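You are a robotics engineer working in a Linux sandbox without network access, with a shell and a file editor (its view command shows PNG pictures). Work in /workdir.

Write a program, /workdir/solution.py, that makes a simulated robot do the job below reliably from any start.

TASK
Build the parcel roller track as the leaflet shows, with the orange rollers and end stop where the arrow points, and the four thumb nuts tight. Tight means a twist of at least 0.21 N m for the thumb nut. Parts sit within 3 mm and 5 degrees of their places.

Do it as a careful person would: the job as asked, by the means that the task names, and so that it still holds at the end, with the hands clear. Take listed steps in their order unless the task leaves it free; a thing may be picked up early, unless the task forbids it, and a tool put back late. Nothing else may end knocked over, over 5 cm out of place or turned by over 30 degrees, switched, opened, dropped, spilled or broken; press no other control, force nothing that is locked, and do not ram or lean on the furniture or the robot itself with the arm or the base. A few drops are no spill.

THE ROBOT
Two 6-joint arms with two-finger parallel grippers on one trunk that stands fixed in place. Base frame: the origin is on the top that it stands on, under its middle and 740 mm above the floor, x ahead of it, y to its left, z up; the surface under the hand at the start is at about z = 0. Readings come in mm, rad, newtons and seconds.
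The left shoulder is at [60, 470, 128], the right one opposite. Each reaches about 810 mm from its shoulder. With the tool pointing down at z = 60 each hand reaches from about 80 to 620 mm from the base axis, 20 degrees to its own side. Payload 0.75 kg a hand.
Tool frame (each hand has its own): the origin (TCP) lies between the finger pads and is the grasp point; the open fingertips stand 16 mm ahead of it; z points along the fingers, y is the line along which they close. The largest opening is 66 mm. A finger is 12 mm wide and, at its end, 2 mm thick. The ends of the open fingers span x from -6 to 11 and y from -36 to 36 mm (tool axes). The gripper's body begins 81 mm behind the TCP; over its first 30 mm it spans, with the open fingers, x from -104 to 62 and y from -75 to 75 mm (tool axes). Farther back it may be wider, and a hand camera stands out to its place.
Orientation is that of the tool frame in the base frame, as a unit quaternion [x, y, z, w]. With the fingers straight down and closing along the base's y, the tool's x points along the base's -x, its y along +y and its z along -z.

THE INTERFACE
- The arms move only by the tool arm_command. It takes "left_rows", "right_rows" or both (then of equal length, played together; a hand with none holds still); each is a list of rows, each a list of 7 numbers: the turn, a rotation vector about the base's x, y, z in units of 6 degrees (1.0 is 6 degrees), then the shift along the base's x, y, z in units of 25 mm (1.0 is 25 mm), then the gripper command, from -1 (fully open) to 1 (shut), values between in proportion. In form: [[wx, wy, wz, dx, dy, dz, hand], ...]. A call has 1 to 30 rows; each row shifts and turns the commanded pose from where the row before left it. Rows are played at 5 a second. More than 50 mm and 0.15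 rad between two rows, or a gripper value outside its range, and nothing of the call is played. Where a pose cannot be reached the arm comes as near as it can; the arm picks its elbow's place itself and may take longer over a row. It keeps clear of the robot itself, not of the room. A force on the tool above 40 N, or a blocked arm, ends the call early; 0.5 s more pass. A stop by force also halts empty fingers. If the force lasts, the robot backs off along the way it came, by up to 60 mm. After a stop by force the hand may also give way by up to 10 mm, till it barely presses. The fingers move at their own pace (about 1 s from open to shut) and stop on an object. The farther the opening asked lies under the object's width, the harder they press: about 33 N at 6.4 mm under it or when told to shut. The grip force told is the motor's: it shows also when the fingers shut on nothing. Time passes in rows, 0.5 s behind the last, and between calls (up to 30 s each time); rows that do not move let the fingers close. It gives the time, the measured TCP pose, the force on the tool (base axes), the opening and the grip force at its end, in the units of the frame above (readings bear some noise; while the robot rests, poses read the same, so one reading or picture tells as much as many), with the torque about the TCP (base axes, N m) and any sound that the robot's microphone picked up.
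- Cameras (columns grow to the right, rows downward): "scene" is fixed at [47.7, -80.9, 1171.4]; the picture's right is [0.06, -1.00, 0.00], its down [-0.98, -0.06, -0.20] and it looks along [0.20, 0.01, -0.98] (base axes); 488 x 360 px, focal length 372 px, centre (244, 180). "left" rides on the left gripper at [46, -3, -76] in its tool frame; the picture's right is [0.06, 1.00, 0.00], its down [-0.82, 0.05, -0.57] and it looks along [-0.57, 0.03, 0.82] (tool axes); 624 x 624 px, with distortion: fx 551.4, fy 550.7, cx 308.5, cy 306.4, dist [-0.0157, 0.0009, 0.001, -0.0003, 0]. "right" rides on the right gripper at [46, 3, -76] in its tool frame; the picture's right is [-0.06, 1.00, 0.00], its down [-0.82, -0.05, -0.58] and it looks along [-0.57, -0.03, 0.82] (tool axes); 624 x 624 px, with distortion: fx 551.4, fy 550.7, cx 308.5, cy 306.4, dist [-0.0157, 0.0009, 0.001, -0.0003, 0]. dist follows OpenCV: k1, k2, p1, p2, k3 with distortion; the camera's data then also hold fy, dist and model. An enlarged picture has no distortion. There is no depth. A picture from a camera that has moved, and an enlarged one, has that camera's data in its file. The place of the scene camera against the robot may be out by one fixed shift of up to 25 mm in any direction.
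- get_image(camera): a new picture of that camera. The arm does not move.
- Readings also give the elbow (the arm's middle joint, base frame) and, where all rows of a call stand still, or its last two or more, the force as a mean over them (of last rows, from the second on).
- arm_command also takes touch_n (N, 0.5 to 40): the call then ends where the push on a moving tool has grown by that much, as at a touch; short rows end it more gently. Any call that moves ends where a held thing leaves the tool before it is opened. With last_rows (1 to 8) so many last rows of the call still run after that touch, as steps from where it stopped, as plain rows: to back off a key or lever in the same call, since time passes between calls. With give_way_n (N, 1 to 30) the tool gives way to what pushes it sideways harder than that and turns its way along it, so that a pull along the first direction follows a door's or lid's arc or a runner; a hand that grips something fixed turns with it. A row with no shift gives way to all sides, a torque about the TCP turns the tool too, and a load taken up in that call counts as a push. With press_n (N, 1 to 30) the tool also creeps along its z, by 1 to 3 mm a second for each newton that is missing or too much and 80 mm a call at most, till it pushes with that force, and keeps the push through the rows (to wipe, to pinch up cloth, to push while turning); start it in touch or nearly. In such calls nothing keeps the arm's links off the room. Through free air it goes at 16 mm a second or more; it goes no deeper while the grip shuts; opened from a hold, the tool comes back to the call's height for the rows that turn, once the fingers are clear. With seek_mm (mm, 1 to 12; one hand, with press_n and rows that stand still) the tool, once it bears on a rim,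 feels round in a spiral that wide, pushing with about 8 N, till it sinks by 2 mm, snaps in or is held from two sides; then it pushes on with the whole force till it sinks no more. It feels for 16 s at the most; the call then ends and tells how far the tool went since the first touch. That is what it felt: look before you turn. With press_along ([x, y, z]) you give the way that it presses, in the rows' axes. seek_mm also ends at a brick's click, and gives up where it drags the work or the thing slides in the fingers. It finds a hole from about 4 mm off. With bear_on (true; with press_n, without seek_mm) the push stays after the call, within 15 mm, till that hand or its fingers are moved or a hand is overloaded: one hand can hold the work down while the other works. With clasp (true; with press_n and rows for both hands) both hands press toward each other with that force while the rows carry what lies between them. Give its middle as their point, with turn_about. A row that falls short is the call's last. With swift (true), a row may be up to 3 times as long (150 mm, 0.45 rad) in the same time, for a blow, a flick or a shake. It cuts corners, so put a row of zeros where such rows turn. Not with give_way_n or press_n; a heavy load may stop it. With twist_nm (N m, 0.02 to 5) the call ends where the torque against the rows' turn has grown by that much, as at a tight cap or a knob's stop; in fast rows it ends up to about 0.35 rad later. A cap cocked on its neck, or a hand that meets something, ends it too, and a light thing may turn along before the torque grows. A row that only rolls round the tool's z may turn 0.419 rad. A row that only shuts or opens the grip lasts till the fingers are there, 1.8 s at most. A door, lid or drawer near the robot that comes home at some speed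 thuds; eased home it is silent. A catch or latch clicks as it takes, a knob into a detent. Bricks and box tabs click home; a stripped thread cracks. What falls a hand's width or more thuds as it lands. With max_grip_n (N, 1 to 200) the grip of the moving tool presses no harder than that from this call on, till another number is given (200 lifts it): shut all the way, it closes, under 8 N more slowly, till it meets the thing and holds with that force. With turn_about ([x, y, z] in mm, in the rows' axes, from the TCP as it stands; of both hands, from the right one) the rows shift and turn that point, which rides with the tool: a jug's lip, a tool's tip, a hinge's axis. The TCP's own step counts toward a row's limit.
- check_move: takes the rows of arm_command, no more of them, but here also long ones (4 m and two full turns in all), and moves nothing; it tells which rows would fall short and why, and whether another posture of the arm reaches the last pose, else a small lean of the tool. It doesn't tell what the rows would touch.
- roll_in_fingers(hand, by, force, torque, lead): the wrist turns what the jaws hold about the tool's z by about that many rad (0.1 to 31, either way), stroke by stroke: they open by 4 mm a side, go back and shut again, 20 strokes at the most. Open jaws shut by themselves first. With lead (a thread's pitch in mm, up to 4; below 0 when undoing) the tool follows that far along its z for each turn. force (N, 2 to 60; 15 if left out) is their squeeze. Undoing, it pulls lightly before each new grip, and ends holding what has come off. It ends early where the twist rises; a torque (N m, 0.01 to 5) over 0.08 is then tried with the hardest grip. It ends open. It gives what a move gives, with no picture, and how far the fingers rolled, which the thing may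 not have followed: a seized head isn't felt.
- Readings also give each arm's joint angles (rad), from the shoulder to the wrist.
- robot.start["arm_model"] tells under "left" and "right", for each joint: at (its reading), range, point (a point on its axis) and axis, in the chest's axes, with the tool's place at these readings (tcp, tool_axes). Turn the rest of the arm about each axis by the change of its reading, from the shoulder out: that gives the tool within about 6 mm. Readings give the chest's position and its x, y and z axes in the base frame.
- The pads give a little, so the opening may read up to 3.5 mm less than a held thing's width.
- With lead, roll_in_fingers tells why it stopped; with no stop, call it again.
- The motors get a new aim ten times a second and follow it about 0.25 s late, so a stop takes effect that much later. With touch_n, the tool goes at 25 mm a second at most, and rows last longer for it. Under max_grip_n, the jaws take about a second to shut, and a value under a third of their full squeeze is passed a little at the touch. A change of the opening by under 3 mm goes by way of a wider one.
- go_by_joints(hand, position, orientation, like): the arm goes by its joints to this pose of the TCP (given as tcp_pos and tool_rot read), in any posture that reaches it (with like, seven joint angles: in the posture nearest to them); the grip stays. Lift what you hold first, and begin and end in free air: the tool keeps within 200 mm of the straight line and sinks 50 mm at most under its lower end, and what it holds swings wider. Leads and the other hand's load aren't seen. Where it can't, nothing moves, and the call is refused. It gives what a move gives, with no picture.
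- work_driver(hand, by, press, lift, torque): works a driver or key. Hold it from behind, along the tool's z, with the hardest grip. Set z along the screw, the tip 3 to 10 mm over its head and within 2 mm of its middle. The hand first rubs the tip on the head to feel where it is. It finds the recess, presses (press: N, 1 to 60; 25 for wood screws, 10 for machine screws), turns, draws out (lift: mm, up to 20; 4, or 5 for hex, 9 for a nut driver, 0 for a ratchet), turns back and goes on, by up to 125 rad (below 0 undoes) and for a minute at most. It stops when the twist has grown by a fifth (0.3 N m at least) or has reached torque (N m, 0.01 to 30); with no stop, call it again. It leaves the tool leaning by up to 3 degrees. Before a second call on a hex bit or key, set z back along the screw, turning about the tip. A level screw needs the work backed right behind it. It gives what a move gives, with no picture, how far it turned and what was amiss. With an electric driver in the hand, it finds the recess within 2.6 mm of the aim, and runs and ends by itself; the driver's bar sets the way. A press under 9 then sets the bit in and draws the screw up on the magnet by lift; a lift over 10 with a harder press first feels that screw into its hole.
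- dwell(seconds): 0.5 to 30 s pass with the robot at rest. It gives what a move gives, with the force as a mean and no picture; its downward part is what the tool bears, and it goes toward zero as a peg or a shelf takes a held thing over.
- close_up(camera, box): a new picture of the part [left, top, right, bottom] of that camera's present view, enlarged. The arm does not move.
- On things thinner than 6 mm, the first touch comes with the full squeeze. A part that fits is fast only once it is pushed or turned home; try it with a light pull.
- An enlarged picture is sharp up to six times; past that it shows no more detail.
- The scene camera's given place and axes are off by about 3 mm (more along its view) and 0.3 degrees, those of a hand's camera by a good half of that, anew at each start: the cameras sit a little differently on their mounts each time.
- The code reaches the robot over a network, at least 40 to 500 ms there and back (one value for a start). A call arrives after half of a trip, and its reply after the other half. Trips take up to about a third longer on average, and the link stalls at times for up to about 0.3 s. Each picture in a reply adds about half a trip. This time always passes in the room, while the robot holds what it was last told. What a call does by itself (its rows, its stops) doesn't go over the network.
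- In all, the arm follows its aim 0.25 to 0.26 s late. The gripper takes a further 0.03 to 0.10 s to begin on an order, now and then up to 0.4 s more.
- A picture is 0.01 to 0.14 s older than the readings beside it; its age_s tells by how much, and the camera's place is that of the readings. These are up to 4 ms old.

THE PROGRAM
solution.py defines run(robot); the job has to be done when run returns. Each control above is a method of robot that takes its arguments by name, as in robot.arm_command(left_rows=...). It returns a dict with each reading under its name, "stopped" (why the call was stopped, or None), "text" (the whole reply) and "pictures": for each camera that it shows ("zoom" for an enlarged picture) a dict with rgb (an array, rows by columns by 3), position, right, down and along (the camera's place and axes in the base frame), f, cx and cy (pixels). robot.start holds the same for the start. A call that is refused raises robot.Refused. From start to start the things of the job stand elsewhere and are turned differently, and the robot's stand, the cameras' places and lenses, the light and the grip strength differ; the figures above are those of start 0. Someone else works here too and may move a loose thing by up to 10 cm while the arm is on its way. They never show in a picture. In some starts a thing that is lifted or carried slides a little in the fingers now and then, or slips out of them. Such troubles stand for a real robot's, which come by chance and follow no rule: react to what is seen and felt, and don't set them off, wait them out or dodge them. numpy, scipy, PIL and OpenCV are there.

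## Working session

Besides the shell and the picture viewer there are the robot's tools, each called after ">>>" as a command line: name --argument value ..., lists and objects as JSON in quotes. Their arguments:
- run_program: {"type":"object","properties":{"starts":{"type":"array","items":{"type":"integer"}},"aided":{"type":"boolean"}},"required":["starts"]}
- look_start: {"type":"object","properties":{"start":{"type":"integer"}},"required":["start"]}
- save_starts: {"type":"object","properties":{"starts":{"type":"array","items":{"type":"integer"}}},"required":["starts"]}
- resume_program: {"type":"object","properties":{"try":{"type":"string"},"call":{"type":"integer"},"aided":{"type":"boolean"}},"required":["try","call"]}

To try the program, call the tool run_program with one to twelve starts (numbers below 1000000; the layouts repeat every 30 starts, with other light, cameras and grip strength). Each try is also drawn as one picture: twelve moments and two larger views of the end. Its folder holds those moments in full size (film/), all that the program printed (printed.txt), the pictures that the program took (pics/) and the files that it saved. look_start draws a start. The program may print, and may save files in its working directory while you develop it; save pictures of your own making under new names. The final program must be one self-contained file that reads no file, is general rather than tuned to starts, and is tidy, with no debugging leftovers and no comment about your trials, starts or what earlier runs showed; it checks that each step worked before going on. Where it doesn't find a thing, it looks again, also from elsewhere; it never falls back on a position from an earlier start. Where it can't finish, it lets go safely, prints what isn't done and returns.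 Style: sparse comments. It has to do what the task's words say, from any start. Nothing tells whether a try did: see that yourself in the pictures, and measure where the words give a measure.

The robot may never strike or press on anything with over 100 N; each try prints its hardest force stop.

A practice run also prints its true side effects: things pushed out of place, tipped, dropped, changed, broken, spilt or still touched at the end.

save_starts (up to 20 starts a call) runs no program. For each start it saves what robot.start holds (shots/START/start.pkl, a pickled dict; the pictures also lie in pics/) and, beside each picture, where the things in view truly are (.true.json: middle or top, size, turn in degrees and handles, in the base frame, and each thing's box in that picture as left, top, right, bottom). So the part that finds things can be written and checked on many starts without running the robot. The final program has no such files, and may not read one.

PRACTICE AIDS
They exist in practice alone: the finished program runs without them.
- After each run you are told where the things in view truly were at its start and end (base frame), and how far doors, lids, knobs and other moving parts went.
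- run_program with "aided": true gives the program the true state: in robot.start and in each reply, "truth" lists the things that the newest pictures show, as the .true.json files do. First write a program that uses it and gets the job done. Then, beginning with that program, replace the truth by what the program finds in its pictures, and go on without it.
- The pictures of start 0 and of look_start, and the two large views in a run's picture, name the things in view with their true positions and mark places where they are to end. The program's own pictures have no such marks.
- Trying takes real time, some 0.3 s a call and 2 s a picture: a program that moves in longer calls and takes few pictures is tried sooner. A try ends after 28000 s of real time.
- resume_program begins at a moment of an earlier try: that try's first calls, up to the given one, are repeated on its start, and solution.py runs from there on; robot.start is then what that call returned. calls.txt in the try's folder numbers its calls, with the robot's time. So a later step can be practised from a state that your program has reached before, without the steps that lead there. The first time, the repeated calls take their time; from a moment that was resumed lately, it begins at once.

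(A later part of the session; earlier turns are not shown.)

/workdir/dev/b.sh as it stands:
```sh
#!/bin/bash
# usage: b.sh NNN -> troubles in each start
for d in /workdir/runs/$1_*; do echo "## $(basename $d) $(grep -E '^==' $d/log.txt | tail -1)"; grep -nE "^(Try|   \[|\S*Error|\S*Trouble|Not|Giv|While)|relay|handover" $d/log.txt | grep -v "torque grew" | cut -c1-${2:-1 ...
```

```bash
cd /workdir; cat dev/hook.py; cat dev/st.py; cat dev/x7.py; cat dev/th.py; cat dev/show.py; cat dev/ed.py
```

```text
# ---- development wrapper
import pickle, sys, time, traceback
np.set_printoptions(precision=2, suppress=True, linewidth=220)
import builtins, resource
def print(*a, **k):
    t = ' '.join(map(str, a))
    if JOB is None or __name__ == '__main__': return builtins.print(t)
    with open('log.txt', 'a') as f: f.write(t + '\n')
    if t.startswith(('END', 'Traceback', 'Not', 'Done', 'Giving')): builtins.print(t[-300:])
class Proxy:
    def __init__(s, robot, n=0): s.r, s.n, s.start, s.t = robot, n, robot.start, 0; s.Refused = robot.Refused
    def __getattr__(s, name):
        f = getattr(s.r, name)
        def g(**kw):
            r = f(**kw); s.n += 1; s.t = r.get('time', s.t); s.last = r
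            if r.get('stopped') or name not in ('arm_command', 'get_image', 'close_up'): print('   [%d] %s stopped=%s | %s' % (s.n, name, str(r.get('stopped')).split(';')[0], r['text'][:400].replace('\n', ' ; ') if name != 'arm_command' else ''))
            elif name == 'arm_command' and any(w in r['text'] for w in ('short', 'near', 'reach')): print('   [%d] text %s' % (s.n, r['text'][:300].replace('\n', ' ; ')))
            return r
        return g
def _draw(v):
    im = np.ascontiguousarray(v.rgb[:, :, ::-1]).copy()
    if hasattr(v, 'fit'):
        S, U, r, fit = v.fit
        for u, a, b in zip(U, r, fit): cv2.circle(im, tuple(np.round(u * 16).astype(int)), 12, (0, 0, 255) if b == 0 else (0, 255, 0) if abs(a) < 1.2 else (255, 0, 255), -1, cv2.LINE_AA, 4)
    return im
JOB = None; LOG = []
def _wrap(cls, name, after=None, before=None):
    f = getattr(cls, name)
    def g(s, *a, **k):
        if before: before(s, *a, **k)
        r = f(s, *a, **k)
        if after: after(s, r, *a, **k)
        return r
    setattr(cls, name, g)
def _follow(s, r, views, part):
    for v in views: _obs(s.world, s.world.observe(v, learn=False), v)
def _obs(s, r, view, only=None, limit=6., learn=True):
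    if only is None and learn and JOB is not None:
        n = getattr(view, 'n', 0); cv2.imwrite('v%04d_%s.jpg' % (n, view.camera[0]), _draw(view))
        mv = getattr(JOB, 'last_move', None); part = mv.part if mv else None
        txt = ''
        if part in r:
            txt = '%s %d:%.2f' % (part.kind, *r[part])
            if isinstance(part.holder, Arm):
                D = inv(adjoint(s.where(part))) @ (s.frame(part)[1] - s.frame(s.bed)[1]); C = D @ s.P @ D.T
                txt += ' slid%s sd%s' % (log6(mv.grasp.T @ part.T) * [1, 1, 1, 57.3, 57.3, 57.3], np.sqrt(np.diag(C)) * [1, 1, 1, 57.3, 57.3, 57.3])
            elif part.holder is s.bed and mv.goal is not None: txt += ' off%s' % (log6(inv(mv.end) @ part.T) * [1, 1, 1, 57.3, 57.3, 57.3])
        print('   v%d %s sh%.2f bed(%.1f %.1f %.2f) %s low:%s' % (n, view.camera[0], mean_share(r), *s.bed.T[:2, 3], yaw_of(s.bed.T) / DEG, txt, ' '.join('%s%.2f' % (p.kind[:3], q) for p, (m, q) in r.items() if q < .5 and m > 20)))
def _shot(s, v, *a): v.n = s.robot.n
def _glide(s, r, arm, T, speed=0, **k):
    e = log6(inv(T) @ arm.tool()); R = T[:3, :3]
    if VERBOSE: print('      g%d z%.1f e%s r%s f%s' % (s.robot.n, T[2, 3], R @ e[:3], R @ e[3:] * 57.3, arm.force.round(0)))
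def _play(s, r, arm, path, touching=False): LOG.append((s.robot.n, s.robot.t, arm.name, path[-1], arm.a, arm.angles(arm.drive.command), np.r_[arm.drive.offset, arm.drive.scale], arm.force))
def _read(s, r, reply): s.force = np.array(reply[s.name + '_force'])
_wrap(Arm, 'read', _read)
def _keep(s, tag):
    robot = s.robot; s.robot = None
    try: pickle.dump((s, robot.n), open('state_%04d_%s.pkl' % (robot.n, tag), 'wb'))
    except Exception as e: print('no state', e)
    s.robot = robot
def _step(s, kind): _keep(s, kind); print('== %s call %d t %.0f lost %s' % (kind, s.robot.n, s.robot.t, [p.kind for p in s.world.parts if p.lost]))
def _tell(m):
    t = '%s x%d face%.0f tilt%.0f' % (m.arm.name, m.grasp.T[0, 3], np.arctan2(m.grasp.T[1, 2], -m.grasp.T[2, 2]) / DEG, np.arccos(-(m.end @ m.grasp.T)[2, 2]) / DEG)
    return t + (' goal %s' % m.end[:3, 3].round() if m.goal is not None else ' handover(%d) > ' % m.end[0, 3] + _tell(m.after) if m.after else ' relay(%d,%d)' % tuple(m.end[:2, 3]))
def _pick(s, m): s.last_move = m; print('  pick %s at %s cost %.1f: %s' % (m.part.kind, s.world.where(m.part)[:3, 3].round(), m.cost, _tell(m)))
_wrap(Planner, 'instead', after=lambda s, r, *a: print('  instead', r and _tell(r)))
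_wrap(Silhouettes, 'slide', after=lambda s, r, m, a, step=2., th=0: step == 2 and print('   slide %.0f %.2f' % r))
_wrap(Silhouettes, 'line', after=lambda s, r, near: print('   line', None if r is None else (r[:3, 3].round(), r[:3, 0].round(2))))
_wrap(Job, 'take', after=lambda s, r, m: print('   width %.2f' % m.arm.width))
_wrap(World, 'observe', _obs); _wrap(Job, 'follow', _follow); _wrap(Rig, 'stir', lambda s, r, arm, T, radius: (print('   stir', radius), _glide(s, r, arm, T))); _wrap(Rig, 'shoot', _shot); _wrap(Rig, 'overview', _shot); _wrap(Rig, 'glide', _glide); _wrap(Rig, 'rise', lambda s, r, arm, *a, **k: print('      rise%d z%.1f f%s' % (s.robot.n, arm.tool()[2, 3], arm.force.round(0)))); _wrap(Rig, 'play', _play)
_wrap(Job, 'step', before=_step); _wrap(Job, 'take', before=_pick); _wrap(Job, 'start_thread', after=lambda s, r, arm: print('   thread', r, 'z %.1f' % s.world.where(arm.held)[2, 3], arm.force))
_wrap(Job, 'tighten', after=lambda s, r, arm, room: print('   tighten', r, 'twist %.2f room %.1f h %.1f' % (arm.twist, room, s.move.part.T[2, 3])))
import types
_m = sys.modules.get(__name__)
if __name__ != '__main__':
    _m = types.ModuleType('sol'); sys.modules['sol'] = _m
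    for _k, _v in list(globals().items()):
        if isinstance(_v, type) and _v.__module__ == __name__: _v.__module__ = 'sol'; setattr(_m, _k, _v)
def load(path):
    class U(pickle.Unpickler):
        def find_class(s, mod, name): return type('Old', (), {}) if name == 'Move' and '/030_' in path else globals()[name] if name in ('Job', 'World', 'Arm', 'Part', 'Shape', 'View', 'Move', 'Drive', 'Grasp') else super().find_class(mod, name)
    job, n = U(open(path, 'rb')).load()
    if '/030_' in path: job.move = job.last_move = None
    job.world.__dict__.setdefault('shunned', []); job.__dict__.setdefault('site', None); job.__dict__.setdefault('failures', 0)
    for p in job.world.parts:
        p.shape = SHAPES[p.kind]
        p.__dict__.setdefault('askew', False)
        if p.goal is not None: p.goal = min(GOALS[p.kind], key=lambda g: abs(g - p.goal).sum())
    if job.move and job.move.goal is not None: job.move = job.move._replace(goal=min(GOALS[job.move.part.kind], key=lambda g: abs(g - job.move.goal).sum()))
    return job, n
_run, _Job = run, Job.__init__
def _init(s, robot):
    global JOB
    _Job(s, robot); JOB = s
Job.__init__ = _init
def run(robot):
    global JOB
    t0 = time.process_time()
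    try:
        if RESUME:
            JOB, n = load(RESUME); JOB.robot = Proxy(robot, n)
            EXPERIMENT(JOB)
        else:
            _run(Proxy(robot))
    except BaseException:
        print('Traceback', traceback.format_exc()[-1200:])
    print('END call', JOB.robot.n, 't', JOB.robot.t, 'cpu %.0f' % (time.process_time() - t0), 'MB', resource.getrusage(0).ru_maxrss // 1000); _keep(JOB, 'end'); pickle.dump(LOG, open('moves.pkl', 'wb'))
def _snap(s, view, only=None, limit=6., learn=True):
    if (only is None or len(only) > 1) and learn and JOB is not None and __name__ != '__main__' and not getattr(view, 'snapped', 0):
        view.snapped = 1; os.makedirs('snap', exist_ok=True); mv = getattr(JOB, 'last_move', None)
        d = {k: v for k, v in view.__dict__.items() if k not in ('rgb', 'image', 'fit')}
        ref = lambda h: None if h is None else h.name if isinstance(h, Arm) else 'bed'
        pickle.dump(dict(view=d, jpg=cv2.imencode('.jpg', view.rgb, [1, 97, cv2.IMWRITE_JPEG_SAMPLING_FACTOR, cv2.IMWRITE_JPEG_SAMPLING_FACTOR_444])[1], white=s.whites[view.camera], P=s.P.astype(np.float32), scene=s.scene,
            arms=[(a.x, a.a, a.width) for a in s.arms.values()], parts=[(p.T, ref(p.holder), p.lost, p.racked, p.rack, p.goal, p.seat, p.found) for p in s.parts],
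            part=s.parts.index(mv.part) if mv else None, grasp=mv.grasp.T if mv else None), open('snap/%04d.pkl' % getattr(view, 'n', 0), 'wb'))
_wrap(World, 'observe', before=_snap)
_wrap(World, 'acquire', after=lambda s, r, views, part, *a: JOB is not None and print('   acquire', part.kind, r, s.where(part)[:3, 3].round()))
def snap(world, path):
    d = pickle.load(open(path, 'rb')); v = View.__new__(View); v.__dict__.update(d['view']); v.rgb = cv2.imdecode(d['jpg'], 1); v.image = (v.rgb / d['white']).astype(np.float32)
    world.P, world.scene = d['P'].astype(float), d['scene']
    for a, q in zip(world.arms.values(), d['arms']): a.x, a.a, a.width = q
    for p, q in zip(world.parts, d['parts']):
        p.T, h, p.lost, p.racked, p.rack, p.goal, p.seat, p.found = q; p.holder = world.bed if h == 'bed' else world.arms.get(h); p.shape = SHAPES[p.kind]
    return v, None if d['part'] is None else world.parts[d['part']], d['grasp']
def _pressed(s, r, arm, rows, **k):
    if list(k) == ['press_n'] and arm.held:
        W = s.world; d = W.where(arm.held)[:3, 3] - (W.where(W.bed) @ s.move.goal)[:3, 3]; T = arm.tool(); w = unit((T - s.eye(W.other(arm)))[:2, 3])
        print('   pressed z %.1f tool %.2f %.2f watcher %.2f %.2f' % (W.where(arm.held)[2, 3], *(d * [1, 1, 0] @ T[:3, :2]), d[:2] @ w, d[1] * w[0] - d[0] * w[1]))
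_wrap(Rig, 'send', _pressed)
import glob,sys
exec(''.join(open(f).read() for f in sorted(glob.glob('/workdir/src/*.py'))))
VERBOSE=True
exec(open('/workdir/dev/hook.py').read())
sys.path.insert(0,'/workdir/dev'); from mont import mont

RESUME = '/workdir/runs/033_start4/state_0574_nut.pkl'
TRIALS = []
def _trial(s, arm):
    W, part = s.world, arm.held
    rng = np.random.default_rng(1)
    def settle(z, tol, tries, aside=np.eye(4)): s.settle(arm, aside @ s.target(78 + z), apply(part.T, key_points('nut')), tol, tries)
    def nz(): return W.where(part)[2, 3]
    def off(): return (inv(W.where(W.bed) @ part_goal) @ W.where(part))[:2, 3]
    part_goal = s.move.goal
    for k in range(24):
        mode = 'ABC'[k % 3]
        if k % 3 == 0: a = rng.uniform(0, 2 * PI); aside = shift(*(.5 * (k // 6)) * np.array([np.cos(a), np.sin(a)]))
        s.rise(arm, 90 - nz()); W.jostle(); settle(9, 1.5, 8); s.watch(); settle(5.5, 1.2, 3, aside); settle(2.5, .7, 7, aside)
        nut = pose(R=arm.drive.command[:3, :3]) @ arm.held.T
        o0, t0, txt = off(), s.robot.t, ''
        turning = [np.r_[-nut[:3, 2] * .13 / (6 * DEG), 0, 0, 0]] * 16
        if mode == 'A': r = s.send(arm, [np.zeros(6)] * 6, press_n=3)
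        if mode == 'B': r = s.send(arm, [np.zeros(6)] * 6, press_n=3, seek_mm=2); txt = r['text'][:200].replace('\n', ';')
        if mode == 'C':
            t = np.linspace(0, 1, 25); P = 1.5 * np.sin(PI * t)[:, None] * np.c_[np.cos(19 * t), np.sin(19 * t)]
            r = s.send(arm, [np.zeros(6)] * 5 + [np.r_[0, 0, 0, d / 25, 0] for d in np.diff(P, axis=0)], press_n=3)
        z1, o1, f1 = nz(), off(), arm.force
        nut = pose(R=arm.drive.command[:3, :3]) @ arm.held.T
        s.send(arm, turning, press_n=3, turn_about=nut[:3, 3].tolist()); z2, o2 = nz(), off()
        s.send(arm, np.zeros((7, 6)), press_n=4, press_along=nut[:3, 2].tolist()); z3 = nz()
        ok = z3 < min(z2 + 2.5, 78.5)
        print('TRIAL', mode, ok, 'off', o0, 'z %.1f' % z1, o1, f1, 'z %.1f' % z2, o2, 'z %.1f' % z3, 'dt %.0f' % (s.robot.t - t0), txt)
        if ok:
            nut = pose(R=arm.drive.command[:3, :3]) @ arm.held.T
            s.send(arm, [-r for r in turning] + [-turning[0]] * 5 + [np.zeros(6)] * 6, press_n=3, press_along=nut[:3, 2].tolist(), turn_about=nut[:3, 3].tolist())
            print('undone z %.1f' % nz())
            if nz() < 79: break
    raise Exception('end')
Job.start_thread = _trial
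import sys,glob,re,numpy as np
rows=[]
for b in sys.argv[1:]:
  for f in sorted(glob.glob('/workdir/runs/%s_*/log.txt'%b)):
    L=open(f).read().split('\n'); pick=''; k=0
    for i,l in enumerate(L):
        if 'pick nut' in l: pick=l.split(': ')[1]; k=0
        if l.startswith('   thread'):
            g=[m for m in L[i-3:i] if m.startswith('      g')][-1]; v=[m for m in L[i-20:i] if 'slid[' in m]
            e=np.fromstring(re.search(r'e\[(.*?)\]',g).group(1),sep=' '); s=np.fromstring(re.search(r'slid\[(.*?)\]',v[-1]).group(1),sep=' ') if v else np.zeros(6)
            rows.append((l.split()[1]=='True',k,pick[0],np.hypot(*e[:2]),e[2],*s,float(l.split()[3]),f.split('/')[-2],'limit' in L[i-1]))
            k+=1
for r in rows:
    if not r[0] or '-v' in sys.argv: print('%5s try%d %s e%.2f ez%.1f slid %.1f %.1f %.1f  %.1f %.1f %.1f z%.1f %s %s'%r)
R=np.array([r[:2]+r[3:12] for r in rows],float)
for k in range(4): print('try',k,(R[:,1]==k).sum(),R[R[:,1]==k,0].mean() if (R[:,1]==k).any() else '')
for a in 'lr': print(a,np.mean([r[0] for r in rows if r[2]==a and r[1]==0]))
print('ok mean',abs(R[R[:,0]>0]).mean(0).round(2),'\nbad mean',abs(R[R[:,0]==0]).mean(0).round(2))
import sys,glob,cv2
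sys.path.insert(0,'/workdir/dev'); from mont import mont
d=sys.argv[1]; ims=[]
for n in sys.argv[3:]:
    f=glob.glob('/workdir/runs/%s/v%04d_*.jpg'%(d,int(n)))[0]; im=cv2.imread(f); cv2.putText(im,f[-10:-4],(5,20),0,.6,(0,255,255),2); ims.append(im)
cv2.imwrite('/workdir/view/a.png',mont(ims,int(sys.argv[2]),624))
def sub(f,a,b):
    f='/workdir/src/'+f+'.py' if '/' not in f else f
    s=open(f).read(); assert s.count(a)==1,(f,a,s.count(a)); open(f,'w').write(s.replace(a,b))
def between(f,a,b,new):
    f='/workdir/src/'+f+'.py'
    s=open(f).read(); assert s.count(a)==1,(f,a,s.count(a)); i=s.index(a); j=s.index(b,i) if b else len(s); open(f,'w').write(s[:i]+new+s[j:])
```

```bash
cd /workdir; bash dev/b.sh 035 150 12; ls runs/035_start28 | grep -v "^v" | head -40
```

```text
## 035_start10 == nut call 972 t 1446 lost []
64:   [59] arm_command stopped=stopped in row 6 (right hand): the held thing left the tool | 
65:Trying again: the right arm stopped in row 6 (right hand): the held thing left the tool; the commanded pose is now the measured one
434:   [518] arm_command stopped=stopped in row 6 (right hand): the held thing left the tool | 
435:Trying again: the right arm stopped in row 6 (right hand): the held thing left the tool; the commanded pose is now the measured one
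577:   [689] arm_command stopped=stopped in row 4 (right hand): the force on the tool passed its limit at 40 N (the readings are from after the stop) 
## 035_start16 == nut call 983 t 1510 lost []
289:Trying again: the brake roller is not where it was
330:Trying again: the guide bar has to be taken another way
733:  pick nut at [415. -21.  -0.] cost 13.9: right x-2 face0 tilt10 relay(365,-105)
821:Not done: steel roller, steel roller
## 035_start21 == nut call 940 t 1411 lost []
102:Trying again: the notched rail is not where it was
## 035_start22 == nut call 1119 t 1697 lost []
414:  pick stop at [ 467. -107.   -0.] cost 12.4: right x0 face0 tilt10 relay(320,0)
423:Trying again: the end stop is not to be seen in the fingers
424:   [500] arm_command stopped=stopped in row 1 (right hand): the held thing left the tool | 
425:Trying again: the left arm stopped in row 1 (right hand): the held thing left the tool; the commanded pose is now the measured one
452:  pick stop at [ 466. -113.    0.] cost 12.4: right x0 face0 tilt10 relay(320,0)
478:Trying again: the end stop sticks
506:  pick stop at [ 463. -113.   -0.] cost 12.4: right x0 face0 tilt10 relay(320,0)
829:   [1069] arm_command stopped=stopped in row 6 (right hand): the held thing left the tool | 
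844:  pick nut at [490.  65.  -0.] cost 13.3: left x-4 face0 tilt20 relay(350,-45)
## 035_start23 == nut call 982 t 1468 lost []
397:  pick stop at [447.  60.  -0.] cost 12.6: left x0 face0 tilt10 relay(320,0)
559:   [704] arm_command stopped=stopped in row 4 (right hand): the held thing left the tool | 
634:Trying again: the thumb nut is not where it was
715:  pick nut at [500. -81.  -0.] cost 13.3: right x-4 face0 tilt20 relay(335,60)
786:Not done: notched rail
## 035_start24 == nut call 921 t 1618 lost []
780:Not done: steel roller
## 035_start25 == nut call 1071 t 2146 lost []
797:  pick nut at [463.  68.  -0.] cost 12.6: left x-2 face0 tilt10 relay(170,60)
## 035_start26 == nut call 2451 t 4091 lost ['nut']
398:  pick stop at [439. 106.  -0.] cost 12.6: left x0 face0 tilt10 relay(140,-60)
491:  pick spacer at [ 480. -294.   -0.] cost 12.9: right x0 face0 tilt10 relay(140,75)
634:  pick nut at [376.  12.  -0.] cost 14.4: right x4 face0 tilt20 relay(110,-195)
663:   [860] arm_command stopped=stopped in row 1 (right hand): the held thing left the tool | 
664:Trying again: the right arm stopped in row 1 (right hand): the held thing left the tool; the commanded pose is now the measured one
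687:Trying again: the thumb nut is not where it was
722:Trying again: a thumb nut is not to be found
734:Trying again: the thumb nut is not where it was
768:Trying again: a thumb nut is not to be found
787:Trying again: the thumb nut is not where it was
822:Trying again: a thumb nut is not to be found
902:Trying again: the thumb nut does not go in
## 035_start27 == nut call 1056 t 1887 lost []
434:Trying again: the guide bar is askew in the fingers
444:  instead left x9 face-1 tilt25 relay(230,225)
## 035_start28 == nut call 1347 t 2106 lost []
620:   [808] arm_command stopped=stopped in row 1 (left hand): the held thing left the tool | 
621:Trying again: the left arm stopped in row 1 (left hand): the held thing left the tool; the commanded pose is now the measured one
632:Trying again: the thumb nut is not where it was
666:Trying again: a thumb nut is not to be found
675:Trying again: the thumb nut is not where it was
708:Trying again: a thumb nut is not to be found
717:Trying again: the thumb nut is not where it was
751:Trying again: a thumb nut is not to be found
837:Trying again: the nut is not on its stud
997:Not done: notched rail
## 035_start29 == nut call 961 t 1677 lost []
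313:Trying again: the brake roller is not where it was
## 035_start7 == nut call 973 t 1510 lost []
689:Trying again: the thumb nut has to be taken another way
calls.txt
film
film.png
log.txt
moves.pkl
pics
printed.txt
snap
solution.py
state_0044_rail.pkl
state_0088_rail.pkl
state_0133_steel.pkl
state_0189_steel.pkl
state_0218_steel.pkl
state_0251_steel.pkl
state_0286_steel.pkl
state_0322_orange.pkl
state_0375_orange.pkl
state_0406_bar.pkl
state_0454_bar.pkl
state_0496_stop.pkl
state_0535_spacer.pkl
state_0567_spacer.pkl
state_0601_nut.pkl
state_0697_nut.pkl
state_0792_nut.pkl
state_0813_nut.pkl
state_0831_nut.pkl
state_0914_nut.pkl
state_0928_nut.pkl
state_1011_nut.pkl
state_1026_nut.pkl
state_1110_nut.pkl
state_1244_nut.pkl
state_1347_nut.pkl
state_1506_end.pkl
```

```bash
cd /workdir; sed -n 600,640p runs/035_start28/log.txt | cut -c1-230; echo ....; sed -n 745,900p runs/035_start28/log.txt | cut -c1-200; cat runs/035_start28/printed.txt | tail -30
```

```text
   [772] arm_command stopped=stopped in row 8 (left hand): the torque grew by the amount asked | 
      g774 z106.0 e[-0.15  0.22 -0.67] r[-0.01 -0.07 -0.03] f[ 1. -0. -3.]
      g776 z101.0 e[-0.09  0.51 -0.31] r[-0.3   0.11  0.19] f[ 1. -0.  2.]
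      g777 z88.0 e[ 0.45 -0.02 -0.4 ] r[-0.34 -0.05  0.19] f[ 1. -1.  1.]
   [779] arm_command stopped=stopped in row 4 (left hand): the torque grew by the amount asked | 
   tighten True twist 0.37 room 5.6 h 68.8
      rise790 z113.9 f[ 0. -1. -2.]
   v792 l sh0.74 bed(182.1 -26.9 87.94) nut 78:0.71 off[ 0.03 -0.15 -0.18  0.15 -0.02  0.  ] low:
== nut call 792 t 1248 lost []
  pick nut at [547. 380.   0.] cost 4.5: left x0 face0 tilt0 goal [142.  60.  69.]
      g796 z76.0 e[-0.86 -0.69 -1.67] r[ 0.01 -0.14 -0.16] f[ 3. -1.  1.]
   v797 l sh0.53 bed(182.1 -26.9 87.94) nut 68:0.76 low:
      g799 z39.0 e[-0.57  0.77 -0.16] r[ 0.15  0.13 -0.05] f[0. 0. 3.]
   v800 l sh0.58 bed(182.1 -26.9 87.94) nut 81:0.79 low:
      g801 z25.0 e[ 0.14 -0.2   1.16] r[-0.16 -0.17  0.24] f[1. 0. 2.]
      g802 z19.0 e[ 0.86 -0.31  1.14] r[-0.17 -0.33  0.03] f[ 0. -0.  2.]
      g803 z19.0 e[ 0.18 -0.11  0.2 ] r[-0.12 -0.06  0.04] f[-4.  2.  1.]
   width 26.70
      rise805 z82.7 f[-0. -1. -2.]
   v806 l sh0.57 bed(182.1 -26.9 87.94) nut 86:0.77 slid[ 0.07 -0.2   0.28 -0.04 -0.27 -0.08] sd[1.27 1.11 0.73 0.35 0.43 0.22] low:
   [808] arm_command stopped=stopped in row 1 (left hand): the held thing left the tool | 
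Trying again: the left arm stopped in row 1 (left hand): the held thing left the tool; the commanded pose is now the measured one
      rise811 z171.0 f[-3.  1. -2.]
== nut call 813 t 1276 lost ['nut']
   v816 l sh0.00 bed(182.1 -26.9 87.94)  low:
   v819 l sh0.00 bed(182.1 -26.9 87.94)  low:
   acquire nut True [525. 261.  -0.]
   v822 l sh0.44 bed(182.1 -26.9 87.94) nut 46:0.73 low:
  pick nut at [526. 260.  -0.] cost 4.9: left x0 face0 tilt0 goal [142.  60.  69.]
      g824 z76.0 e[-0.01 -0.05  0.05] r[ 0.08 -0.22 -0.18] f[ 0. -1.  2.]
   v825 l sh0.16 bed(182.1 -26.9 87.94) nut 67:0.23 low:nut0.23
   acquire nut False [526. 260.  -0.]
Trying again: the thumb nut is not where it was
      rise826 z89.9 f[ 1. -0. -2.]
      rise827 z104.6 f[ 0. -0. -2.]
      rise828 z119.6 f[ 1. -0. -2.]
      rise829 z133.8 f[ 0. -0. -3.]
== nut call 831 t 1297 lost ['nut']
   v834 l sh0.00 bed(182.1 -26.9 87.94)  low:
   v837 l sh0.00 bed(182.1 -26.9 87.94)  low:
   v849 s sh0.79 bed(182.2 -27.1 88.03)  low:nut0.04
....
   acquire nut False [527. 262.  -0.]
   v1096 l sh0.06 bed(182.1 -26.9 88.02)  low:nut0.11
   v1099 r sh0.04 bed(182.1 -26.9 88.02)  low:nut0.06
   v1102 l sh0.69 bed(182.1 -26.9 88.02)  low:
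   v1105 l sh0.03 bed(182.1 -26.9 88.02)  low:nut0.05
   v1108 r sh0.01 bed(182.1 -26.9 88.02)  low:nut0.02
Trying again: a thumb nut is not to be found
== nut call 1110 t 1689 lost ['nut']
   v1113 l sh0.00 bed(182.1 -26.9 88.02)  low:
   acquire nut False [527. 262.  -0.]
   v1116 l sh0.13 bed(182.1 -26.9 88.02)  low:nut0.22
   acquire nut True [526. 264.  -0.]
   v1119 l sh0.32 bed(182.1 -26.9 88.02) nut 44:0.53 low:
  pick nut at [528. 263.  -0.] cost 5.6: left x0 face0 tilt0 goal [142.  60.  69.]
      g1122 z76.0 e[ 0.08 -0.06  1.05] r[0.09 0.05 0.26] f[0. 0. 1.]
   v1123 l sh0.28 bed(182.1 -26.9 88.02) nut 66:0.41 low:nut0.41
   acquire nut False [527. 262.  -0.]
      g1125 z39.0 e[ 1.01 -1.41  1.26] r[ 0.06 -0.14  0.21] f[1. 0. 2.]
   v1126 l sh0.32 bed(182.1 -27.0 88.01) nut 81:0.43 low:nut0.43
   acquire nut False [527. 262.  -0.]
      g1127 z25.0 e[-0.67  0.05 -1.1 ] r[-0.11 -0.06 -0.4 ] f[-2.  0.  2.]
      g1128 z19.0 e[ 1.36 -0.53  2.25] r[-0.2  -0.53  0.08] f[-1.  0.  2.]
      g1129 z19.0 e[ 1.17 -0.4   1.94] r[-0.15 -0.46  0.1 ] f[-2.  0.  0.]
      g1130 z19.0 e[-1.11  0.55 -0.68] r[ 0.2   0.31 -0.21] f[-4.  1. -0.]
      g1131 z19.0 e[-1.4  -0.28 -1.15] r[-0.01  0.45  0.09] f[ 0.  1. -2.]
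   width 27.00
      rise1133 z82.8 f[ 0.  0. -3.]
   v1134 l sh0.39 bed(182.1 -27.0 88.01) nut 83:0.52 slid[-1.73 -0.18 -3.71 -0.01 -0.16 -0.39] sd[0.7  0.44 0.94 0.48 1.24 0.13] low:
      g1138 z116.9 e[ 0.78  0.44 -0.24] r[ 0.26  0.02 -0.16] f[ 0. -0.  0.]
      g1140 z109.9 e[ 0.68 -0.62 -0.41] r[0.2  0.01 0.19] f[-0. -0.  2.]
   v1141 r sh0.77 bed(182.3 -27.1 88.01) nut 28:0.54 slid[-2.09 -0.21 -3.18 -0.02  0.03 -0.39] sd[0.37 0.29 0.39 0.49 1.22 0.16] low:
   v1142 l sh0.72 bed(182.3 -27.1 88.01) nut 84:0.62 slid[-2.09 -0.21 -3.18 -0.02  0.03 -0.39] sd[0.37 0.29 0.39 0.49 1.22 0.16] low:sto0.50
      g1143 z105.8 e[ 0.56  0.08 -0.48] r[0.2  0.16 0.28] f[0. 0. 1.]
      g1144 z102.8 e[ 1.16  0.05 -1.05] r[-0.09 -0.12  0.16] f[ 1. -1.  1.]
      g1145 z102.8 e[ 0.44  0.38 -0.06] r[ 0.02 -0.02 -0.13] f[-0. -2. -2.]
   pressed z 79.4 tool 1.40 -3.94 watcher -3.16 2.73
   thread False z 81.5 [-0.2 -0.2 -3.4]
      rise1149 z118.5 f[ 1. -1. -3.]
      g1150 z109.3 e[ 0.93 -0.11  0.31] r[0.15 0.01 0.2 ] f[0. 0. 1.]
   v1151 r sh0.74 bed(182.5 -27.1 88.01) nut 32:0.47 slid[-1.99 -0.26 -3.76 -0.02  0.11 -0.39] sd[0.57 0.31 0.82 0.59 1.52 0.16] low:nut0.47
   v1152 l sh0.74 bed(182.5 -27.1 88.01) nut 84:0.68 slid[-1.99 -0.26 -3.76 -0.02  0.11 -0.39] sd[0.57 0.31 0.82 0.59 1.52 0.16] low:
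      g1153 z106.4 e[-0.18  0.08  0.32] r[ 0.43 -0.01 -0.1 ] f[ 1. -1.  1.]
      g1154 z103.4 e[-0.06 -0.68  0.35] r[-0.1  -0.06 -0.12] f[ 0. -1.  1.]
      g1155 z103.4 e[-0.1  -0.54  0.16] r[-0.12 -0.08  0.22] f[-0. -3. -1.]
   pressed z 75.4 tool -0.05 0.09 watcher 0.06 -0.08
   thread False z 67.6 [ 1.2 -5.3 -5.6]
      rise1159 z117.8 f[ 1. -0. -3.]
      g1160 z109.9 e[-0.08  0.26  0.42] r[-0.14  0.13  0.09] f[-0.  0.  0.]
   v1161 r sh0.75 bed(182.5 -27.0 88.00) nut 28:0.54 slid[-2.21 -0.28 -3.3  -0.01  0.28 -0.39] sd[0.39 0.28 0.4  0.58 1.46 0.16] low:
   v1162 l sh0.72 bed(182.5 -27.0 88.00) nut 84:0.59 slid[-2.21 -0.28 -3.3  -0.01  0.28 -0.39] sd[0.39 0.28 0.4  0.58 1.46 0.16] low:
      g1163 z106.0 e[-0.37 -0.36  1.52] r[-0.07  0.11  0.35] f[ 1. -1.  1.]
      g1164 z103.0 e[ 0.44 -0.8   1.55] r[0.03 0.06 0.37] f[0. 0. 1.]
      g1165 z103.0 e[ 0.18  0.29 -0.04] r[-0.08 -0.05  0.15] f[ 1. -4. -1.]
   pressed z 75.1 tool -0.99 -0.66 watcher -0.97 -0.70
   thread False z 78.9 [ 0.2  0.3 -3.6]
      rise1169 z118.6 f[-0. -0. -4.]
      g1170 z109.5 e[-0.49 -0.28 -0.26] r[ 0.01 -0.22  0.23] f[-0.  1. -0.]
   v1171 r sh0.73 bed(182.4 -26.9 87.99) nut 28:0.36 slid[-2.22 -0.29 -3.29 -0.02  0.44 -0.39] sd[0.37 0.27 0.35 0.58 1.41 0.16] low:nut0.36
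   v1172 l sh0.71 bed(182.4 -26.9 87.99) nut 84:0.60 slid[-2.22 -0.29 -3.29 -0.02  0.44 -0.39] sd[0.37 0.27 0.35 0.58 1.41 0.16] low:sto0.50
      g1173 z106.0 e[ 1.21 -0.04  1.05] r[ 0.21 -0.04  0.17] f[ 0. -2.  1.]
      g1174 z106.0 e[-0.1  -0.2   0.61] r[-0.22  0.03  0.12] f[ 1. -4.  0.]
      g1175 z103.0 e[0.13 0.01 1.23] r[-0.2  -0.11  0.24] f[-0. -1.  1.]
   pressed z 74.7 tool -0.04 2.00 watcher 1.86 -0.74
   thread True z 75.7 [-0.4 -0.7 -2.6]
      g1181 z112.9 e[ 0.04 -1.25  4.75] r[-1.02 -0.11 -0.1 ] f[-0.  1. -3.]
      g1183 z107.9 e[ 0.05 -1.48  2.45] r[0.76 0.01 0.04] f[ 1. -0.  2.]
      g1184 z94.9 e[-0.13 -0.39  1.1 ] r[ 0.27 -0.07 -0.1 ] f[ 0. -0.  2.]
      g1188 z111.8 e[-0.09  1.33  0.03] r[ 0.36 -0.04 -0.09] f[-0. -1. -2.]
      g1190 z106.8 e[0.23 0.27 0.42] r[-0.12 -0.06  0.24] f[0. 0. 1.]
      g1191 z93.8 e[ 0.1   0.4  -0.27] r[-0.34 -0.1  -0.26] f[-1. -0.  1.]
      g1195 z110.7 e[ 0.67  0.11 -0.71] r[ 0.17  0.02 -0.01] f[ 0.  0. -3.]
      g1197 z105.7 e[0.29 0.01 0.47] r[-0.13 -0.23 -0.09] f[-0. -1.  2.]
      g1198 z92.7 e[-0.81  0.56 -0.65] r[-0.11  0.05 -0.28] f[ 0. -0.  2.]
      g1199 z92.7 e[-0.47  0.7  -0.58] r[ 0.08  0.11 -0.03] f[ 0.  3. -1.]
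      g1200 z92.7 e[ 0.63 -1.48  2.11] r[-0.19 -0.14  0.52] f[-0.  4. -0.]
      g1201 z92.7 e[ 0.51 -0.29 -0.56] r[-0.09 -0.12  0.19] f[ 0. -2.  1.]
      g1205 z109.5 e[-0.57  0.51  0.34] r[0.38 0.09 0.05] f[ 0.  1. -2.]
      g1207 z104.5 e[-0.31 -0.38 -0.46] r[ 0.08  0.   -0.24] f[0. 0. 1.]
      g1208 z91.5 e[-0.24 -0.38  0.8 ] r[-0.19 -0.04  0.01] f[-1. -1.  1.]
      g1212 z108.4 e[-0.16  0.81  0.35] r[0.22 0.07 0.02] f[ 0. -0. -2.]
      g1214 z103.4 e[-0.54  0.15 -0.21] r[-0.05  0.    0.09] f[-0.  1.  2.]
      g1215 z90.4 e[-0.24 -0.37  0.41] r[-0.29 -0.06  0.13] f[1. 0. 2.]
      g1219 z107.3 e[ 0.34 -0.63 -0.39] r[0.12 0.01 0.15] f[ 1. -2. -2.]
      g1221 z102.3 e[0.61 0.21 1.27] r[0.16 0.02 0.12] f[-0. -1.  1.]
      g1222 z89.3 e[ 0.28 -0.2  -0.5 ] r[-0.13 -0.06  0.17] f[-0. -0.  2.]
      g1226 z106.2 e[-0.16  0.22  0.23] r[-0.01 -0.03  0.08] f[ 1. -1. -2.]
      g1228 z101.2 e[ 0.29 -0.56  0.93] r[0.12 0.01 0.07] f[ 0. -1.  2.]
      g1229 z88.2 e[ 0.2   0.13 -0.02] r[0.13 0.03 0.12] f[0. 1. 2.]
      g1233 z105.8 e[-0.46  0.21 -0.69] r[ 0.08  0.09 -0.01] f[-1. -0. -2.]
      g1235 z100.8 e[ 0.13 -0.19  0.04] r[-0.17 -0.04  0.14] f[ 1. -1.  2.]
      g1236 z87.8 e[-0.37 -0.1   0.24] r[-0.1  -0.03  0.06] f[1. 0. 2.]
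   tighten False twist 0.07 room 5.6 h 68.6
Trying again: the nut is not on its stud
      rise1242 z120.7 f[ 0.  0. -2.]
== nut call 1244 t 1945 lost ['nut']
   v1247 l sh0.72 bed(182.4 -27.1 87.99)  low:bar0.45
   acquire nut False [127. 117.  69.]
   acquire nut True [144. 237.  -0.]
   v1250 l sh0.76 bed(182.4 -27.1 87.99) nut 49:0.73 low:
  pick nut at [144. 237.   0.] cost 4.9: left x0 face0 tilt0 goal [142.  60.  69.]
      g1252 z76.0 e[-0.01  0.33 -0.23] r[0.09 0.08 0.03] f[ 0. -1.  2.]
   v1253 l sh0.68 bed(182.4 -27.2 87.99) nut 69:0.64 low:
      g1255 z39.0 e[-1.08 -0.28  0.03] r[0.09 0.02 0.26] f[1. 0. 2.]
   v1256 l sh0.63 bed(182.4 -27.2 87.99) nut 83:0.82 low:
      g1257 z25.0 e[-0.47 -1.02  0.18] r[ 0.   -0.12  0.17] f[-0. -0.  2.]
      g1258 z19.0 e[-0.32 -1.06  0.07] r[-0.04 -0.16  0.04] f[-1. -1.  2.]
      g1259 z19.0 e[-0.26  0.49 -0.42] r[-0.   -0.03 -0.05] f[ 1. -4. -2.]
   width 27.10
      rise1261 z83.0 f[ 0. -0. -3.]
   v1262 l sh0.60 bed(182.4 -27.2 87.99) nut 93:0.79 slid[ 0.78 -0.24  0.46 -0.09 -0.16  0.28] sd[0.57 0.41 0.71 0.35 0.43 0.15] low:
      g1264 z112.7 e[-0.17 -0.4  -0.3 ] r[-0.33 -0.    0.11] f[ 1. -1.  1.]
      g1266 z105.7 e[-0.22 -0.34 -0.07] r[-0.38 -0.01  0.09] f[-0. -1.  1.]
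   v1267 r sh0.70 bed(182.1 -27.1 87.98) nut 67:0.84 slid[ 0.4  -0.24  1.07 -0.08 -0.23  0.28] sd[0.4  0.24 0.34 0.35 0.45 0.17] low:
   v1268 l sh0.70 bed(182.1 -27.1 87.98) nut 93:0.79 slid[ 0.4  -0.24  1.07 -0.08 -0.23  0.28] sd[0.4  0.24 0.34 0.35 0.45 0.17] low:
      g1269 z101.6 e[-0.01 -0.5   0.45] r[0.15 0.03 0.13] f[-1. -0.  2.]
      g1270 z98.6 e[-0.14  0.27 -0.06] r[0.05 0.02 0.13] f[ 1. -1.  1.]
   pressed z 77.2 tool 0.58 -0.62 watcher -0.76 -0.36
   thread True z 76.6 [ 0.9 -2.3 -5.8]
      g1276 z113.2 e[-0.39  0.15  1.52] r[-0.18 -0.03 -0.82] f[ 1. -1. -3.]
      g1278 z108.2 e[0.17 0.18 0.47] r[ 0.09 -0.11 -0.53] f[ 0. -0.  2.]
      g1279 z95.2 e[ 0.34 -0.09  0.35] r[-0.08 -0.14 -0.25] f[-0. -1.  2.]
      g1283 z112.1 e[-0.32  0.67  0.42] r[ 0.16  0.01 -0.02] f[ 0. -1. -3.]
      g1285 z107.1 e[-0.79 -0.82  1.09] r[-0.11  0.03 -0.27] f[-0.  0.  1.]
      g1286 z94.1 e[-0.43  0.25 -0.99] r[-0.05 -0.17  0.23] f[ 0. -0.  1.]
      g1290 z110.9 e[-0.01  0.03 -0.35] r[ 0.14 -0.   -0.52] f[ 0.  0. -3.]
      g1292 z105.9 e[-0.16  0.24  1.29] r[ 0.07 -0.2  -0.18] f[0. 0. 2.]
      g1293 z92.9 e[ 0.13 -0.9  -0.16] r[-0.12 -0.27 -0.7 ] f[-0. -1.  3.]
      g1294 z92.9 e[-1.08 -0.35 -0.45] r[-0.06  0.11 -0.28] f[ 2. -4. -1.]
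      g1295 z92.9 e[-0.66 -0.    0.24] r[ 0.1  -0.01 -0.36] f[-1.  0. -2.]
      g1299 z109.8 e[-0.88  0.49 -0.63] r[ 0.07 -0.09 -0.33] f[ 1. -0. -3.]
      g1301 z104.8 e[-0.95 -0.04  0.22] r[-0.22 -0.06 -0.39] f[ 0. -1.  2.]
      g1302 z91.8 e[-0.56  0.19 -0.27] r[ 0.2   0.01 -0.15] f[-0. -1.  2.]
      g1306 z108.7 e[ 1.07  0.33 -0.69] r[0.24 0.01 0.12] f[-0.  0. -2.]
      g1308 z103.7 e[-1.19 -0.83  1.42] r[-0.39  0.07 -0.1 ] f[ 0. -0.  2.]
      g1309 z90.7 e[-0.17  0.04  0.21] r[ 0.06 -0.05 -0.29] f[-0. -1.  2.]
      g1313 z107.6 e[ 0.57 -0.34  0.32] r[ 0.23 -0.17 -0.05] f[-1. -1. -2.]
      g1315 z102.6 e[ 0.01 -0.03  0.31] r[-0.05 -0.05 -0.22] f[ 0. -0.  2.]
      g1316 z89.6 e[-0.16  0.07 -0.64] r[-0.02 -0.02 -0.19] f[ 1. -0.  1.]
      g1320 z106.5 e[0.31 1.18 0.3 ] r[-0.12 -0.03  0.19] f[ 1.  0. -3.]
      g1322 z101.5 e[-1.17 -0.71  0.4 ] r[ 0.07 -0.01 -0.29] f[ 0. -1.  2.]
      g1323 z88.5 e[-0.63  0.73 -0.21] r[-0.17 -0.05 -0.15] f[-1. -1.  2.]
      g1324 z88.5 e[-0.45  0.21 -0.89] r[ 0.19  0.02 -0.04] f[-1.  3. -0.]
   [1326] arm_command stopped=stopped in row 9 (left hand): the torque grew by the amount asked | 
      g1328 z106.0 e[-0.39 -1.21 -2.13] r[ 0.05 -0.03  1.27] f[-0. -0. -2.]
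      g1330 z101.0 e[ 1.52  0.57 -0.09] r[-0.14  0.09  1.4 ] f[ 1. -0.  2.]
      g1331 z88.0 e[1.37 0.58 0.14] r[-0.04  0.12  0.62] f[ 0. -1.  3.]
      g1332 z88.0 e[ 0.2  -0.43 -1.07] r[0.12 0.14 0.19] f[-1.  3. -1.]
   [1334] arm_command stopped=stopped in row 12 (left hand): the torque grew by the amount asked | 
   tighten True twist 0.39 room 5.6 h 68.8
      rise1345 z116.5 f[ 1. -0. -2.]
   v1347 l sh0.64 bed(182.4 -26.8 87.96) nut 80:0.72 off[-0.03  0.21 -0.03 -0.03 -0.09 -0.  ] low:rai0.38
== nut call 1347 t 2106 lost []
  pick nut at [ 458. -163.   -0.] cost 3.9: right x0 face0 tilt0 goal [-142.   60.   69.]
      g1349 z76.0 e[0.24 1.8  1.46] r[-0.03 -0.27 -0.07] f[0. 0. 2.]
   v1350 r sh0.02 bed(182.4 -26.8 87.96) nut 68:0.02 low:nut0.02
   acquire nut True [ 463. -168.    0.]
Not done: notched rail
END call 1506 t 2392.6 cpu 227 MB 244
```

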